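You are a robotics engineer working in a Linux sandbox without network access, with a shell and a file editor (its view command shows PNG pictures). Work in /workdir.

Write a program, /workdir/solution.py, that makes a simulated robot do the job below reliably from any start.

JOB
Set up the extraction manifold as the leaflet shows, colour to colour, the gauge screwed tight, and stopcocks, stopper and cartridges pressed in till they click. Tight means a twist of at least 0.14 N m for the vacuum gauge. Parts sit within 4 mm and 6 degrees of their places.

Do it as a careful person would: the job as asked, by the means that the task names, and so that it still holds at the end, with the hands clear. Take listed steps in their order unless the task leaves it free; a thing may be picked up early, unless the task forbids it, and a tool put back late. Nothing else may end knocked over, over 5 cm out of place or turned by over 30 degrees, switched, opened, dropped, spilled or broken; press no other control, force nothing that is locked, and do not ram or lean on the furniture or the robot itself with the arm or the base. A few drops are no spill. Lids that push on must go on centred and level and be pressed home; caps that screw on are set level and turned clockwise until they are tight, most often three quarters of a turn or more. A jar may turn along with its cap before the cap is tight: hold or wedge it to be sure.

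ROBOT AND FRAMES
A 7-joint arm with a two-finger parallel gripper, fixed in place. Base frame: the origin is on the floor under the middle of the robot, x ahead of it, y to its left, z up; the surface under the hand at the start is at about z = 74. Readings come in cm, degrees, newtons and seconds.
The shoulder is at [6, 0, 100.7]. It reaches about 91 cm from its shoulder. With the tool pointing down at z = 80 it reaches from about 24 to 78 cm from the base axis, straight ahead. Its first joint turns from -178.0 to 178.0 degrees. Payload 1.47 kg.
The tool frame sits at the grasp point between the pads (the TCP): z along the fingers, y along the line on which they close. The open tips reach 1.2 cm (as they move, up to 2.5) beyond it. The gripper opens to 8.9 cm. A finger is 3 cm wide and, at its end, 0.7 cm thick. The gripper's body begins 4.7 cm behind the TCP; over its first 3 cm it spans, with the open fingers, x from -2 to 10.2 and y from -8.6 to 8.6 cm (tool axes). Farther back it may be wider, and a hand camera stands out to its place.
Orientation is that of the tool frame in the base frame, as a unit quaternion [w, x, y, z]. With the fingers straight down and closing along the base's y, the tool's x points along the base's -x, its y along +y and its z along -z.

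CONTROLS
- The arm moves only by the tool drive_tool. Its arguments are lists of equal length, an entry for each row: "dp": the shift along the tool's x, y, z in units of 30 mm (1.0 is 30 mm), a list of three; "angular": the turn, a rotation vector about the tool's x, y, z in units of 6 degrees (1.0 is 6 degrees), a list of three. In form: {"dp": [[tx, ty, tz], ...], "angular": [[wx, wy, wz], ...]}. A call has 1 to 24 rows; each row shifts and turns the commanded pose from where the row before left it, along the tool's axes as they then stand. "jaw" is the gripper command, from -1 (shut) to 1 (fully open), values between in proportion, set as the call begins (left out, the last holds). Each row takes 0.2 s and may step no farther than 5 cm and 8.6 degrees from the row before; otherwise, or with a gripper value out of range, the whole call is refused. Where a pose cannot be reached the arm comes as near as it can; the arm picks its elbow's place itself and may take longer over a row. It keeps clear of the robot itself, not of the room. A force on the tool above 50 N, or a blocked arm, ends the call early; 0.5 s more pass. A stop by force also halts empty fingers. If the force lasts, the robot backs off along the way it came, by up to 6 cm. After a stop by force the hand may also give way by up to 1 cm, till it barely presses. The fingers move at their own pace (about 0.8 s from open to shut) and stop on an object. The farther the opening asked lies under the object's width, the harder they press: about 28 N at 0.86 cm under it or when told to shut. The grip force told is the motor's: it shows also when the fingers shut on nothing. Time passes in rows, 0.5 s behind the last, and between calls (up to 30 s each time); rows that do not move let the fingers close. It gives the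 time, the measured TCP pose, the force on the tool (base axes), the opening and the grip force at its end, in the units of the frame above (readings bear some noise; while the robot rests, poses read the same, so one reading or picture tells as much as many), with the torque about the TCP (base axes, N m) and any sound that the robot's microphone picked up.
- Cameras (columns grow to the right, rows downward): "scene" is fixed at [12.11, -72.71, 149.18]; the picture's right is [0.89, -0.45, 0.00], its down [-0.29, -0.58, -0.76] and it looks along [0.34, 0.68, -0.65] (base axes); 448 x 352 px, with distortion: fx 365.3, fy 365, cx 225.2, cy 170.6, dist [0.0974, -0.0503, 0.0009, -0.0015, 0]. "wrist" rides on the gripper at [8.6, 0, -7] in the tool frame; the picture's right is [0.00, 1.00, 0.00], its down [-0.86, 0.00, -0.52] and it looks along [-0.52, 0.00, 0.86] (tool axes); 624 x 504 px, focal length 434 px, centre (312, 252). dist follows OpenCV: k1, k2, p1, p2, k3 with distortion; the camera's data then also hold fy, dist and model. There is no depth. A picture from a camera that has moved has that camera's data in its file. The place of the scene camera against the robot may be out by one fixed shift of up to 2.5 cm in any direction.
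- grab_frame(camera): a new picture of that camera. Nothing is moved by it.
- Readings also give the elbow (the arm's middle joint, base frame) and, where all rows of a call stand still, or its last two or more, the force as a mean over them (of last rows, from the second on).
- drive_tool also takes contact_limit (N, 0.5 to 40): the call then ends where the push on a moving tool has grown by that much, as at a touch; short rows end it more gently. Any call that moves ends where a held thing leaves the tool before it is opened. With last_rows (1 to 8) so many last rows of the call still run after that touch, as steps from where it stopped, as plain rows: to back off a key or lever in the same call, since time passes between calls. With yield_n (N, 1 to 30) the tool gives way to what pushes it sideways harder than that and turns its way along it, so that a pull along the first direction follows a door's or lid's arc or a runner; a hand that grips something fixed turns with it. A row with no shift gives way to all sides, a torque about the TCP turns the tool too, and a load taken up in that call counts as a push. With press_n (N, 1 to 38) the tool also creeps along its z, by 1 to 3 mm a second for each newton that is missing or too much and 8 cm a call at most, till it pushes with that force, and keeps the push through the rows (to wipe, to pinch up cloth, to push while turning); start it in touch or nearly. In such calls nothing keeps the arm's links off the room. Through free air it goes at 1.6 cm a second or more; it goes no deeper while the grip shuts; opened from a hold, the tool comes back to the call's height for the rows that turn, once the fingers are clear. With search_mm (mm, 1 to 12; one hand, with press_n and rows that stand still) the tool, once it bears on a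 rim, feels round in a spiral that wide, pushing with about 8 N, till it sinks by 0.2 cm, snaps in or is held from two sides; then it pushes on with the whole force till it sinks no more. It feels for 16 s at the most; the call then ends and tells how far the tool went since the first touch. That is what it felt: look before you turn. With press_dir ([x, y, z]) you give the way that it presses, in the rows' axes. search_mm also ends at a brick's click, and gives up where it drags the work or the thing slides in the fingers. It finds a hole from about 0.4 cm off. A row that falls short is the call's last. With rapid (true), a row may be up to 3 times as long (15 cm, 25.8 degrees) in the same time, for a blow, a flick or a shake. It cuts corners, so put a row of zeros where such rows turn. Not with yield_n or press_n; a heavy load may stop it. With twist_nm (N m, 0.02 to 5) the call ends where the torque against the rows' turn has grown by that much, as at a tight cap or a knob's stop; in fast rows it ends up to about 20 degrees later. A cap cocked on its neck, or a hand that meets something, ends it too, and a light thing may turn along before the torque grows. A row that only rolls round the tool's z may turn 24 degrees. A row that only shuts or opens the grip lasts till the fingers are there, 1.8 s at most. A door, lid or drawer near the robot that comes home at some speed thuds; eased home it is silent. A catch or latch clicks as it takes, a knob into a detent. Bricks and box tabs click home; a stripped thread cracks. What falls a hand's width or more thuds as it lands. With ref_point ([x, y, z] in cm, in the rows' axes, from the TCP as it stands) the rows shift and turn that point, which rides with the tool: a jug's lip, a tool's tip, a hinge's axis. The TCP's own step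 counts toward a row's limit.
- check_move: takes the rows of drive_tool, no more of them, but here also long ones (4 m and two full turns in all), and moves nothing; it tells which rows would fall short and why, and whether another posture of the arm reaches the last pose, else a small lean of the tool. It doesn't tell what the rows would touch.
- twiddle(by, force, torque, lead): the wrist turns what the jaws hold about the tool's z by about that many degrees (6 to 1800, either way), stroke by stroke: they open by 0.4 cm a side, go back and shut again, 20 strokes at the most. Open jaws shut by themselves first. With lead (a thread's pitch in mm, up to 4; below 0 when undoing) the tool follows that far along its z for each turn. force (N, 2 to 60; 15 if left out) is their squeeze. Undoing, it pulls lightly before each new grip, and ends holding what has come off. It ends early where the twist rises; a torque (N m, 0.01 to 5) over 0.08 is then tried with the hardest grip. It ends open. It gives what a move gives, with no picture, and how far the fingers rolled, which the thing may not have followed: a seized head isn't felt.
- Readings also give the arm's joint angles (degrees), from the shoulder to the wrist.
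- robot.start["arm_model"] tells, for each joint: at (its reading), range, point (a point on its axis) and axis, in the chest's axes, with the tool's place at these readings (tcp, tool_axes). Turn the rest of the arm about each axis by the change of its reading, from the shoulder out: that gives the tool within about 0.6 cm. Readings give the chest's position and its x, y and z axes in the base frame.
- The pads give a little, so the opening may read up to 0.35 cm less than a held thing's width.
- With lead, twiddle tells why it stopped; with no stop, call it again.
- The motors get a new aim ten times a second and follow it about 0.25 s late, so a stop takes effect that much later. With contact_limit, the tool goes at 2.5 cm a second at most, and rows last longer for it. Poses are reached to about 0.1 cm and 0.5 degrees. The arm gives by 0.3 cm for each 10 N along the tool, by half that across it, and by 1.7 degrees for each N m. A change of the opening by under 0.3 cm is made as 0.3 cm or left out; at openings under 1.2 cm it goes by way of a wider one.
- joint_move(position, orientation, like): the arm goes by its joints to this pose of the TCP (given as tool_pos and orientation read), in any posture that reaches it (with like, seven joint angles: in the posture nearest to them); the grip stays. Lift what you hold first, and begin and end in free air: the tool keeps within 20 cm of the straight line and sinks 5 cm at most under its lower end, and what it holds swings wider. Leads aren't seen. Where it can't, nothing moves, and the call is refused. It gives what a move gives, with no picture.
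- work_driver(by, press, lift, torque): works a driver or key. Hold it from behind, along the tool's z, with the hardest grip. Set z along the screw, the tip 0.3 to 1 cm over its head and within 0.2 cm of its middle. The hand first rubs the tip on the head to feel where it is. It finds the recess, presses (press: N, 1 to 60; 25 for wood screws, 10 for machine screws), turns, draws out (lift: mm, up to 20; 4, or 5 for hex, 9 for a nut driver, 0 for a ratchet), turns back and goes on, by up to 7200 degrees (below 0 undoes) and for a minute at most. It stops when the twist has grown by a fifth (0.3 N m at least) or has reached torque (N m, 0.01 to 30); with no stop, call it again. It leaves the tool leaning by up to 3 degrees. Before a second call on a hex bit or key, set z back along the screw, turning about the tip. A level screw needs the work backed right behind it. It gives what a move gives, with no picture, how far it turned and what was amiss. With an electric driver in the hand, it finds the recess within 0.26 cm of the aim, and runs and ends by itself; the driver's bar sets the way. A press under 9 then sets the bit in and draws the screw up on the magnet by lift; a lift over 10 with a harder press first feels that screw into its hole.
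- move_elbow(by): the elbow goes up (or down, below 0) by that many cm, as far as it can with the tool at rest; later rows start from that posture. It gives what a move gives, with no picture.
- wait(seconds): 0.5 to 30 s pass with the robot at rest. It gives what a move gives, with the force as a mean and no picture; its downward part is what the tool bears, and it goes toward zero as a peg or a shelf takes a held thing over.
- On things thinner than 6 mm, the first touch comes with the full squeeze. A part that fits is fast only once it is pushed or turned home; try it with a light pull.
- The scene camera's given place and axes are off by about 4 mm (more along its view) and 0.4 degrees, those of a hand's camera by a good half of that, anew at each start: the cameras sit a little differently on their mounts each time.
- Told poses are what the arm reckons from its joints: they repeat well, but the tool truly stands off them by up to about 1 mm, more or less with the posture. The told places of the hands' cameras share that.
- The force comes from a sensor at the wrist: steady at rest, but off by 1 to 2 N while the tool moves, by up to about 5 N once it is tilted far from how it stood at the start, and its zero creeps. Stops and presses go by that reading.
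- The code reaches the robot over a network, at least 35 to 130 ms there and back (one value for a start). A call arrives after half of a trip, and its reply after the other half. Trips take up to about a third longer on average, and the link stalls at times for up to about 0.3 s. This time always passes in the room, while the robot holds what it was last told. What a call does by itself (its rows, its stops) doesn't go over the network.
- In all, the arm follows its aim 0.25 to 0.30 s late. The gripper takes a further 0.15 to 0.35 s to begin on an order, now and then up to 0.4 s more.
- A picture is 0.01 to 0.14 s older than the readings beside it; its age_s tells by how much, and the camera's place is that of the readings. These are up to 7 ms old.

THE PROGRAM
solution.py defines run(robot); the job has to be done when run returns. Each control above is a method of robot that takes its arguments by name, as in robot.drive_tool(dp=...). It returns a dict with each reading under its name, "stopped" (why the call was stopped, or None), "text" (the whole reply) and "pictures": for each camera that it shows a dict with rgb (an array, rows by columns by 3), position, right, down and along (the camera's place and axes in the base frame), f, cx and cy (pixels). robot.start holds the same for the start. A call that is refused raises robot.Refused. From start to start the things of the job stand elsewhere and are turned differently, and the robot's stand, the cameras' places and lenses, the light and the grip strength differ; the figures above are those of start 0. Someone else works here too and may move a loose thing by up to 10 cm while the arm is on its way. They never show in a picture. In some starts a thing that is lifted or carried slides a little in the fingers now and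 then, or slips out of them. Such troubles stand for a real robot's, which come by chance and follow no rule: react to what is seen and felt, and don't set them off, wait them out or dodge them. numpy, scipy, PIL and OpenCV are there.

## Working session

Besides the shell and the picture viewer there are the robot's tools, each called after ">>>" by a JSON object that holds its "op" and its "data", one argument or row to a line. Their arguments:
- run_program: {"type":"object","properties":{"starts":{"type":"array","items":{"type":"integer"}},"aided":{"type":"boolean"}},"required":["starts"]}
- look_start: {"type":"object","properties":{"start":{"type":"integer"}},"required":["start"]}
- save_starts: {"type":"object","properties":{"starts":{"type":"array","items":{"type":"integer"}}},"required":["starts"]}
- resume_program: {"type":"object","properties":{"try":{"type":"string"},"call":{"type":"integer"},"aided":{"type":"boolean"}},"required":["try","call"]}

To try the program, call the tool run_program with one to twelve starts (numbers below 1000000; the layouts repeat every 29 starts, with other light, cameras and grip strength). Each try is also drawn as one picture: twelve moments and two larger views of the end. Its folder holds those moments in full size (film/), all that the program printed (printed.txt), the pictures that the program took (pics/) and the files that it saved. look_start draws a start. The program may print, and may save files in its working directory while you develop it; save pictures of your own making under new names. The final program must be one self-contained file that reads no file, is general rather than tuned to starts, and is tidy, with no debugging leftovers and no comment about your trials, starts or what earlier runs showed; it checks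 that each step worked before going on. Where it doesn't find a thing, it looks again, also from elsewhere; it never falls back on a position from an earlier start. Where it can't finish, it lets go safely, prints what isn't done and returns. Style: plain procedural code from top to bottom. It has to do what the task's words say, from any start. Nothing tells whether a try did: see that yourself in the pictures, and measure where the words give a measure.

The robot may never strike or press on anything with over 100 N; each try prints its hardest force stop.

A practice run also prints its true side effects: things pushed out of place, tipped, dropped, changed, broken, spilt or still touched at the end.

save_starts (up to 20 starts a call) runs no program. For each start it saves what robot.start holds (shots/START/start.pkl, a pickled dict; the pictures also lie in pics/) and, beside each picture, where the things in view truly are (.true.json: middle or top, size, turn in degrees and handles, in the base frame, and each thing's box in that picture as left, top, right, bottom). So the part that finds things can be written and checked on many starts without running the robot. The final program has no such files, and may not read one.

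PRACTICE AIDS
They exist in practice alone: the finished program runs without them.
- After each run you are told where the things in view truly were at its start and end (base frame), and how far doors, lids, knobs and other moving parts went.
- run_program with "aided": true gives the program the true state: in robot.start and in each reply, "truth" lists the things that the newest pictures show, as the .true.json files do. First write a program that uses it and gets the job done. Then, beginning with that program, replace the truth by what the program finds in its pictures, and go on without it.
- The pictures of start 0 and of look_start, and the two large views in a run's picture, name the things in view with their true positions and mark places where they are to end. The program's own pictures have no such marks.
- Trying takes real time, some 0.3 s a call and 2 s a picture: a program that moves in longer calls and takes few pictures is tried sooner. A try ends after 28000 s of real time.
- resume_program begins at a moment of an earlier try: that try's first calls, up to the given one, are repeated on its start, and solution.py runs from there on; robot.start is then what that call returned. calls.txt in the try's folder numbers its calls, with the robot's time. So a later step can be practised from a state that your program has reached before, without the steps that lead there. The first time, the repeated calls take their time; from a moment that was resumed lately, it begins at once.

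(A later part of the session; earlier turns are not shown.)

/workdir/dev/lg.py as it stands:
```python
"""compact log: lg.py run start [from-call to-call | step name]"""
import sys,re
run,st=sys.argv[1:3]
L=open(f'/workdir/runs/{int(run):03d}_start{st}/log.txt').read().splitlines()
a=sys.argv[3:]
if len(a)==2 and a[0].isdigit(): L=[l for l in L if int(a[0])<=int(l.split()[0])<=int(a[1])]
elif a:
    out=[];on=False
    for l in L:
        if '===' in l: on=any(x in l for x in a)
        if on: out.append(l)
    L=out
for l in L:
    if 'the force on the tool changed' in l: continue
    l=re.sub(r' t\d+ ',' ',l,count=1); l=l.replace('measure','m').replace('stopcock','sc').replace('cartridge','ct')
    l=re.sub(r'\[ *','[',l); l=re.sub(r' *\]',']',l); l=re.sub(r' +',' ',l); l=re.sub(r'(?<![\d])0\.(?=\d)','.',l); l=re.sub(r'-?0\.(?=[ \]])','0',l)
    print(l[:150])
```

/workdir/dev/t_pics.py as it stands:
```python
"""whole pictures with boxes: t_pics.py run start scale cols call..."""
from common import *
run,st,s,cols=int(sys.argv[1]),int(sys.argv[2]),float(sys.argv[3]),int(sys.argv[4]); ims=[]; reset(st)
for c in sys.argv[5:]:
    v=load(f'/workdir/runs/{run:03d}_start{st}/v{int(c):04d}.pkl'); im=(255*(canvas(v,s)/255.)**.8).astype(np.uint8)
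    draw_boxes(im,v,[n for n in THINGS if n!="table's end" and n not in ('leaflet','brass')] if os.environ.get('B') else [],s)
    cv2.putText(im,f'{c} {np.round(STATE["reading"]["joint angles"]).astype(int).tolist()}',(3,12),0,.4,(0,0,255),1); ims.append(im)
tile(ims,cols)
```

View /workdir/v/a.png

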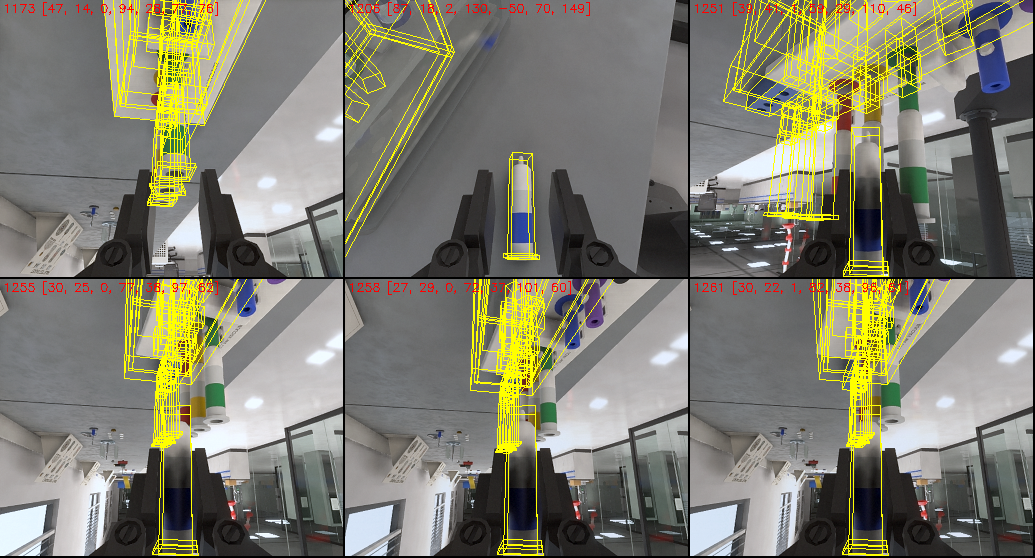

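View /workdir/runs/024_start11/film.png

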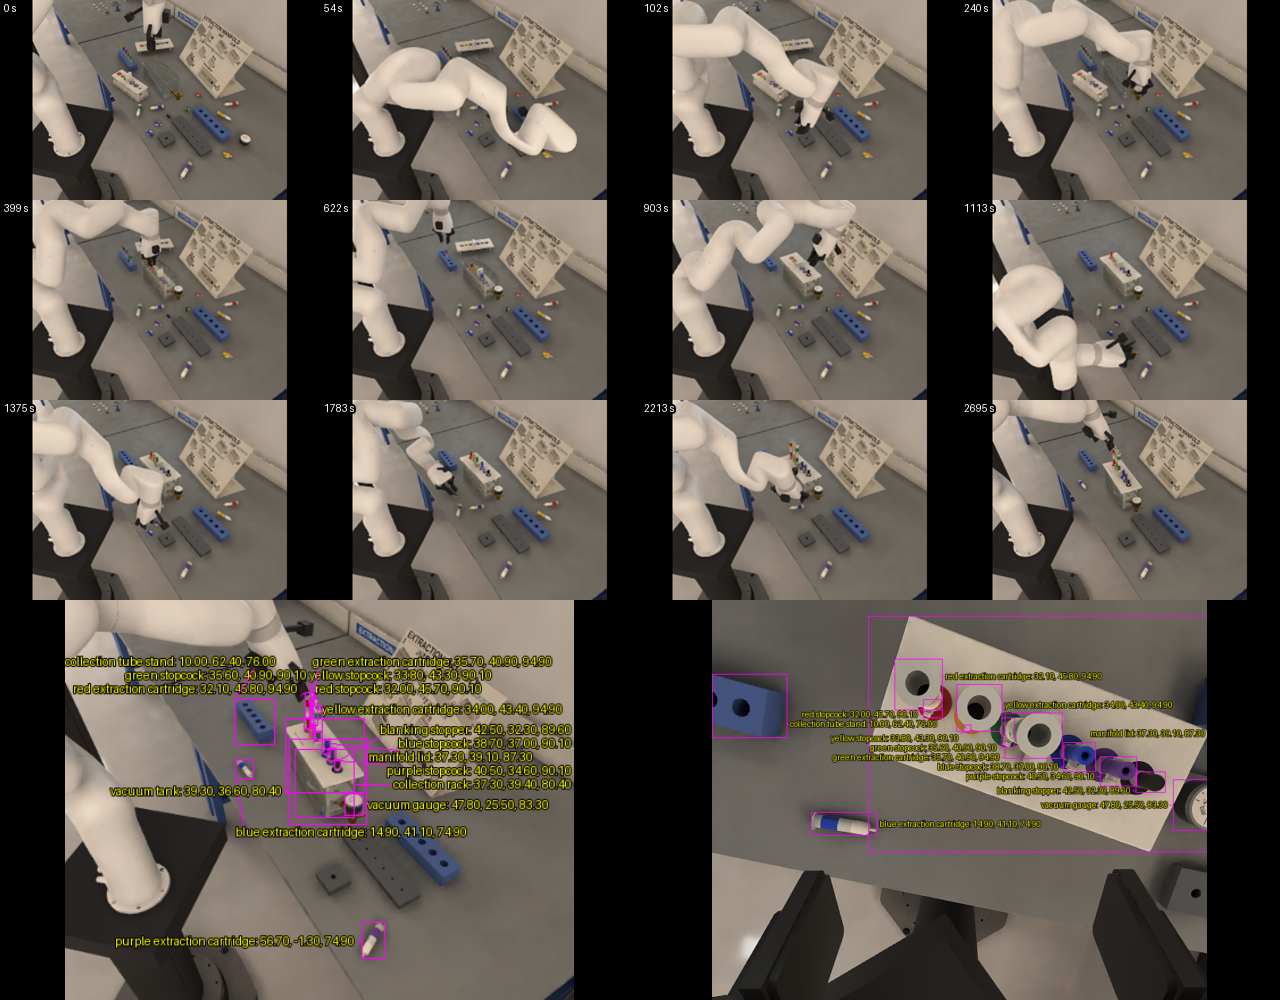

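```bash
cd /workdir/dev; ls ../runs/024_start11/v11[6-9]*.pkl ../runs/024_start11/v12[0-4]*.pkl | cut -c21- | tr '\n' ' '; B=1 python t_pics.py 24 11 0.55 3 1179 1184 1199 1226 1230 1274;  sed -n 1170,1200p ../runs/024_start11/calls.txt | tr '\n' ';'
```

```text
v1160.pkl v1173.pkl v1179.pkl v1184.pkl v1199.pkl v1206.pkl v1226.pkl v1230.pkl v1234.pkl v1248.pkl 1170 2200.0 s drive_tool;1171 2202.6 s drive_tool;1172 2203.8 s wait;1173 2204.0 s grab_frame;1174 2206.0 s drive_tool;1175 2209.9 s joint_move;1176 2211.4 s joint_move;1177 2213.1 s drive_tool;1178 2214.2 s wait;1179 2214.4 s grab_frame;1180 2231.8 s drive_tool;1181 2234.2 s joint_move;1182 2235.8 s drive_tool;1183 2236.9 s wait;1184 2237.1 s grab_frame;1185 2239.7 s drive_tool;1186 2240.6 s drive_tool;1187 2241.4 s drive_tool;1188 2242.8 s drive_tool;1189 2243.8 s drive_tool;1190 2246.7 s drive_tool;1191 2248.1 s joint_move;1192 2253.0 s joint_move;1193 2254.1 s joint_move;1194 2257.2 s drive_tool;1195 2261.4 s drive_tool;1196 2262.7 s drive_tool;1197 2266.1 s drive_tool;1198 2267.3 s wait;1199 2267.4 s grab_frame;1200 2269.1 s drive_tool;Traceback (most recent call last):
  File "/workdir/dev/t_pics.py", line 5, in <module>
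    v=load(f'/workdir/runs/{run:03d}_start{st}/v{int(c):04d}.pkl'); im=(255*(canvas(v,s)/255.)**.8).astype(np.uint8)
  File "/workdir/dev/common.py", line 13, in load
    d=pickle.load(open(f,'rb'))
                  ~~~~^^^^^^^^
FileNotFoundError: [Errno 2] No such file or directory: '/workdir/runs/024_start11/v1274.pkl'
```

View /workdir/v/a.png

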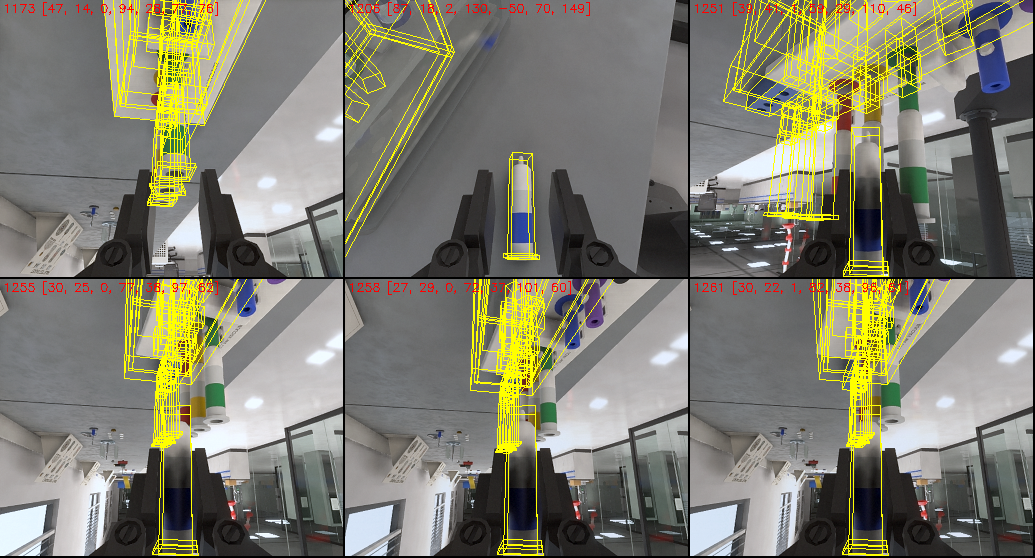

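```bash
cd /workdir/dev; B=1 python t_pics.py 24 11 0.55 3 1179 1184 1199 1226 1230 1248
```

```text
(no output)
```

View /workdir/v/a.png

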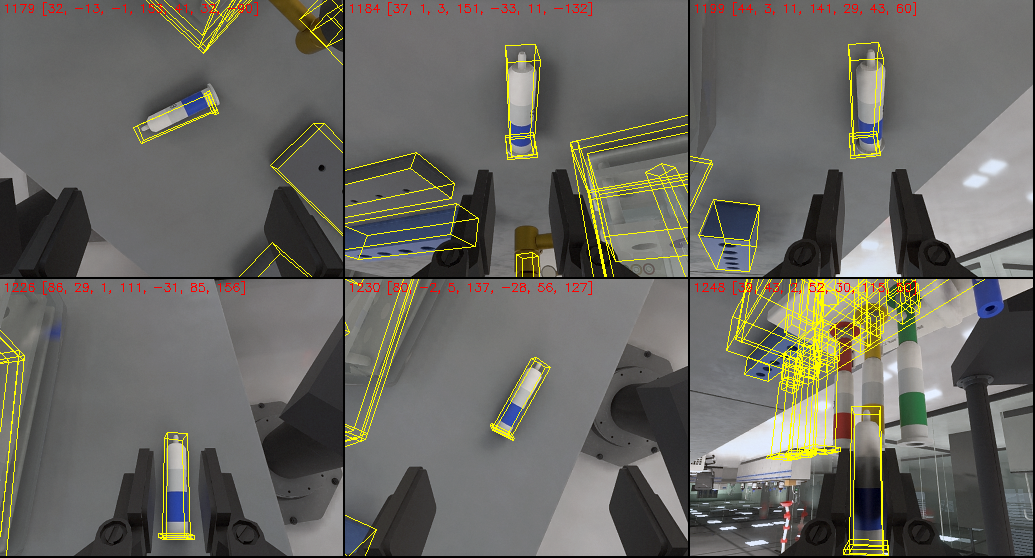

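```bash
cd /workdir/dev; python lg.py 24 38 "red cartridge" | grep -v deviates | head -64; python lg.py 24 38 "purple cartridge" | grep -v deviates | head -70
```

```text
915 === red ct
920 m red ct 1.00 d[-.18 .39 -.01] r[-.1 0 -.9] at [51.66 -17.3 75.04]
920 m red ct 1.00 d[-.6 .06 .01] r[0 0 -.4] at [51.66 -17.3 75.06]
920 m sc stand .98 d[.04 0 -.04] r[0 0 -.1] at [46.08 -28.59 73.96]
920 m blue ct .97 d[.29 -.26 0] r[5.9 0 3.3] at [49.99 -31.17 75.05]
920 plan red ct -> None cost 20.4 ease 0 berth -.25 hold 7.4 w1.6 pitch -10 head -0 seat [32.4 -34.7 75.] 11
925 m red ct .88 d[.07 -.02 .01] r[-.2 0 0] at [51.63 -17.36 75.06]
927 TROUBLE red ct: the fingers met something beside the red ct
932 m red ct 1.00 d[-.19 .37 -.01] r[-.3 0 -.8] at [51.65 -17.27 75.04]
932 m red ct 1.00 d[-.09 .01 -.01] r[0 0 .1] at [51.65 -17.27 75.04]
932 m sc stand 1.00 d[.02 .01 -.05] r[0 0 0] at [46.09 -28.58 73.95]
932 m blue ct .97 d[.02 -.01 0] r[.2 0 .1] at [50 -31.15 75.05]
932 plan red ct -> None cost 21.2 ease 0 berth -.25 hold 8.3 w1.6 pitch -10 head -0 seat [32.4 -34.7 75.] 11
937 m red ct .86 d[.13 .01 .01] r[-.4 0 -.1] at [51.65 -17.4 75.06]
939 TROUBLE red ct: the fingers met something beside the red ct
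944 m red ct 1.00 d[-.19 .38 -.01] r[-.3 0 -.8] at [51.66 -17.29 75.04]
944 m red ct 1.00 d[-.11 .01 -.01] r[0 0 .1] at [51.67 -17.29 75.04]
944 m sc stand 1.00 d[.06 -.05 -.02] r[0 0 0] at [46.15 -28.63 73.98]
944 m blue ct .97 d[-.01 -.05 0] r[.7 0 .3] at [50.04 -31.18 75.05]
944 plan red ct -> None cost 22.1 ease 0 berth -.25 hold 8.9 w1.6 pitch 10 head 0 seat [66.1 -1.7 75.] 92
949 m red ct .94 d[.05 -.03 0] r[-.2 0 -.1] at [51.63 -17.34 75.05]
951 TROUBLE red ct: the fingers met something beside the red ct
956 m red ct 1.00 d[-.2 .36 -.01] r[-.2 0 -.6] at [51.63 -17.27 75.04]
956 m red ct 1.00 d[-.07 -.01 -.01] r[0 0 .1] at [51.63 -17.27 75.04]
956 m sc stand 1.00 d[-.04 .01 -.03] r[0 0 0] at [46.11 -28.61 73.97]
956 m blue ct .97 d[.01 .05 0] r[-.3 0 -.1] at [50 -31.16 75.05]
956 plan red ct -> None cost 22.2 ease 0 berth -.25 hold 9.2 w1.6 pitch -10 head -0 seat [32.4 -34.7 75.] 11
961 m red ct .82 d[.18 .01 0] r[-.1 0 -.1] at [51.62 -17.45 75.05]
963 TROUBLE red ct: the fingers met something beside the red ct
968 m red ct 1.00 d[-.2 .37 -.01] r[-.3 0 -.8] at [51.65 -17.27 75.04]
968 m red ct 1.00 d[-.18 .02 -.01] r[0 0 .1] at [51.65 -17.27 75.04]
968 m sc stand 1.00 d[.03 .01 0] r[0 0 0] at [46.14 -28.61 74.]
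968 m blue ct .97 d[0 -.03 0] r[.1 0 0] at [50.03 -31.16 75.05]
968 plan red ct -> None cost 23.3 ease 0 berth -.25 hold 9.8 w1.6 pitch 10 head 180 seat [66.1 -1.7 75.] 92
973 m red ct .97 d[-.03 0 -.01] r[0 0 0] at [51.65 -17.23 75.04]
975 TROUBLE red ct: the fingers met something beside the red ct
980 m red ct 1.00 d[-.18 .41 -.01] r[-.3 0 -1.1] at [51.65 -17.28 75.04]
980 m red ct 1.00 d[.05 0 -.01] r[0 0 -.2] at [51.65 -17.28 75.04]
980 m sc stand .98 d[-.01 -.01 -.03] r[0 0 .2] at [46.13 -28.62 73.97]
980 m blue ct .97 d[0 .01 0] r[.1 0 .1] at [50.02 -31.17 75.05]
980 plan red ct -> None cost 24.9 ease 0 berth -.25 hold 10.3 w7.6 pitch -27 head 75 seat [35.3 -13.5 75.] 9
985 m red ct .55 d[.02 .09 -.03] r[-.9 0 -.8] at [51.74 -17.31 75.02]
988 gap 6.69 for 7.551608824899038
998 m red ct .99 d[.49 -.4 -.03] r[2.9 0 1.] at [35.89 -13.87 75.02]
998 plan red ct -> None cost 14.9 ease 1 berth .15 hold 1.8 w1.6 pitch 0 head 180 seat [66.1 -1.7 75.] 92
1004 m red ct .97 d[-.07 -.02 .03] r[.8 -.1 .1] at [35.82 -13.9 75.08]
1009 gap 1.52 for 1.5600000000000005
1020 m red ct .89 d[-.09 .01 .02] r[1.2 0 .3] at [66.11 -1.79 75.07]
1020 plan red ct -> red sc cost 1.6 ease 1 berth .15 hold 1.6 w1.6 pitch 60 head 0 seat [0 0 6.6] -75
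1028 m red ct .97 d[.06 .01 .02] r[.4 0 .1] at [66.1 -1.73 75.07]
1034 gap 1.44 for 1.56
1044 m red ct .48 d[-.02 .01 -.01] r[.1 .3 0] at [51.86 15.73 100.92]
1044 m lid .86 d[-.01 .05 0] r[0 -.1 -.1] at [51.9 7.44 83.96]
1044 m red sc .70 d[.06 .02 -.06] r[-.1 0 1.] at [51.88 15.93 91.9]
1047 hop (0, 0) h.88 off [.08 -.02]
1048 press 7 F[.7, -1.0, 6.7] at [51.9 15.94 99.18]
1049 press 7 F[.8, -1.0, 6.5] at [51.9 15.94 99.18]
1050 search h.42 off [.02 -.03]
1051 press 7 F[-1.4, 1.1, 5.9] at [51.93 15.87 98.92]
1052 press 12 F[.5, .9, 7.0] at [51.9 15.87 98.77]
1053 drive_tool: None heard snap F[-.8, .2, 17.4] at [53.62, 16.53, 97.01]
1053 press 18 F[-.8, .2, 17.4] at [52.03 15.88 98.53]
1054 press 2 F[-.2, .8, 1.7] at [51.93 15.83 98.58]
1058 m red ct .75 d[.04 -.1 .09] r[.1 0 0] at [51.92 15.83 98.59]
1216 === purple ct
1222 m purple ct .97 d[.05 -.37 0] r[2.3 0 2.] at [37.87 -2.91 75.05]
1222 m purple ct .99 d[.31 -.24 0] r[1. 0 .9] at [37.87 -2.91 75.05]
1222 plan purple ct -> None cost 14.1 ease 1 berth .15 hold 1.3 w1.6 pitch 0 head 180 seat [47.7 32.7 75.] -85
1227 m purple ct .94 d[-.01 .04 .02] r[-.2 -.1 0] at [37.84 -2.93 75.07]
1232 gap 1.56 for 1.5600000000000005
1234 way explored 2
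1245 m purple ct .93 d[-.02 -.23 .02] r[2.6 -.1 .3] at [47.47 32.69 75.07]
1245 plan purple ct -> purple sc cost 2.7 ease 1 berth .15 hold 1.5 w1.6 pitch 60 head 0 seat [0 0 6.6] 180
1250 m purple ct .92 d[.06 -.02 .01] r[.6 0 .1] at [47.45 32.62 75.06]
1254 gap 1.48 for 1.56
1266 m purple ct .18 d[0 .01 .21] r[.1 0 0] at [51.83 1.92 101.09]
1266 m lid .86 d[-.02 .02 .03] r[0 0 -.1] at [51.88 7.35 83.99]
1266 m purple sc .47 d[.05 -.02 -.03] r[0 0 .2] at [51.86 1.89 91.96]
1269 hop (0, 0) h.13 off [.01 .06]
1270 press 12 F[-1.6, .4, 10.1] at [51.94 1.8 98.62]
1271 press 18 F[-.7, .5, 17.2] at [51.9 1.71 98.62]
1272 press 24 F[-1.4, 1.0, 23.9] at [51.9 1.68 98.61]
1273 press 30 F[-2.6, .0, 30.3] at [51.9 1.63 98.56]
1274 press 2 F[-.9, -1.1, 4.7] at [51.68 1.81 98.58]
1277 m purple ct .21 d[0 .01 .04] r[.4 0 0] at [51.65 1.95 99.87]
1281 hop (1, 0) h.79 off [-.02 .01]
1282 press 7 F[-2.1, -.5, 6.4] at [51.95 1.58 99.35]
1283 drive_tool: stopped in row 4: it sank and bears again, or is held from t heard None F[-1.0, .3, 1.7] at [51.39, .65, 95.14]
1283 search h-1.94 off [-.47 .76]
1284 press 12 F[-1.3, -.4, 11.6] at [51.26 2.38 96.61]
1285 press 18 F[-1.0, .7, 16.8] at [51.23 2.36 96.62]
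1286 press 24 F[-1.6, .7, 23.2] at [51.22 2.33 96.61]
1287 press 30 F[-1.3, -.1, 28.7] at [51.2 2.32 96.6]
1288 press 2 F[-.7, -.4, .6] at [50.81 2.59 96.26]
1291 m purple ct .25 d[.01 0 .05] r[.4 -.3 0] at [50.91 2.58 99.99]
1295 hop (-1, 0) h-.08 off [-.04 .02]
1296 press 12 F[-2.1, 1.6, 9.4] at [51.8 2.09 98.36]
1297 press 18 F[-2.4, 3.5, 3.4] at [51.58 2.32 96.7]
1298 press 24 F[-2.3, 1.0, 23.1] at [51.5 2.25 96.62]
1299 press 30 F[-.8, 1.5, 28.6] at [51.46 2.23 96.62]
1300 press 2 F[-.5, -.4, .4] at [51.06 2.51 96.28]
1303 m purple ct .25 d[-.01 .01 -.1] r[.4 .1 0] at [51.11 2.48 99.83]
1306 hop (0, 1) h.00 off [-.01 -.05]
1307 press 12 F[-1.1, -1.1, 9.8] at [52.1 1.75 98.57]
1308 press 18 F[-2.0, -1.5, 17.5] at [52.1 1.67 98.56]
1309 press 24 F[-1.9, -.2, 24.0] at [52.08 1.63 98.55]
1310 press 30 F[-1.3, -.4, 29.6] at [52.1 1.56 98.52]
1311 press 2 F[1.6, -.8, 3.6] at [51.9 1.79 98.57]
1314 m purple ct .27 d[-.02 .01 -.09] r[.6 .3 0] at [51.76 1.82 99.65]
1316 hop (0, -1) h.01 off [-.03 -.14]
1317 press 12 F[-1.8, -.5, 11.0] at [51.59 1.68 98.55]
1318 press 18 F[-1.4, -.6, 17.1] at [51.56 1.63 98.57]
1319 press 24 F[-1.3, .1, 22.9] at [51.54 1.59 98.56]
1320 press 30 F[-1.2, -.4, 29.3] at [51.58 1.52 98.53]
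1321 press 2 F[-.7, -.2, 4.1] at [51.36 1.7 98.56]
1324 m purple ct .24 d[0 0 -.09] r[.5 0 0] at [51.3 1.8 99.7]
1324 TROUBLE purple ct: the purple ct would not go into the purple sc
1335 m purple ct .97 d[-.09 -.27 .02] r[8.9 0 1.6] at [50.37 35.74 75.07]
1340 m purple ct .99 d[-.15 .28 -.01] r[-.1 0 -.2] at [50.38 35.75 75.04]
1340 m purple ct 1.00 d[-.01 .01 0] r[-.1 0 -.1] at [50.38 35.75 75.05]
1340 plan purple ct -> purple sc cost 2.7 ease 1 berth .15 hold 1.5 w1.6 pitch 60 head 0 seat [0 0 6.6] 180
1345 m purple ct .99 d[-.03 -.02 .01] r[1. 0 .2] at [50.35 35.78 75.06]
1347 touch -.06
1349 gap 1.44 for 1.56
1361 m purple ct .34 d[-.03 .01 0] r[.1 .3 0] at [51.89 1.92 100.87]
1361 m lid .84 d[.02 -.01 .05] r[.1 0 0] at [51.9 7.34 84.01]
1361 m purple sc .57 d[.01 -.01 -.03] r[.1 0 -2.] at [51.9 1.87 91.98]
1365 hop (0, 0) h.84 off [.05 -.08]
1366 press 7 F[-2.3, -.6, 6.1] at [51.9 1.79 99.17]
1367 press 7 F[-2.5, -.5, 6.4] at [51.9 1.79 99.15]
1368 search h.32 off [.16 0]
1369 press 7 F[-2.6, -.6, 6.7] at [52.06 1.87 98.9]
1370 drive_tool: None heard snap F[-1.0, -.9, 6.3] at [52.46, .19, 97.15]
1370 press 12 F[-1.0, -.9, 6.3] at [52.04 1.86 98.62]
```

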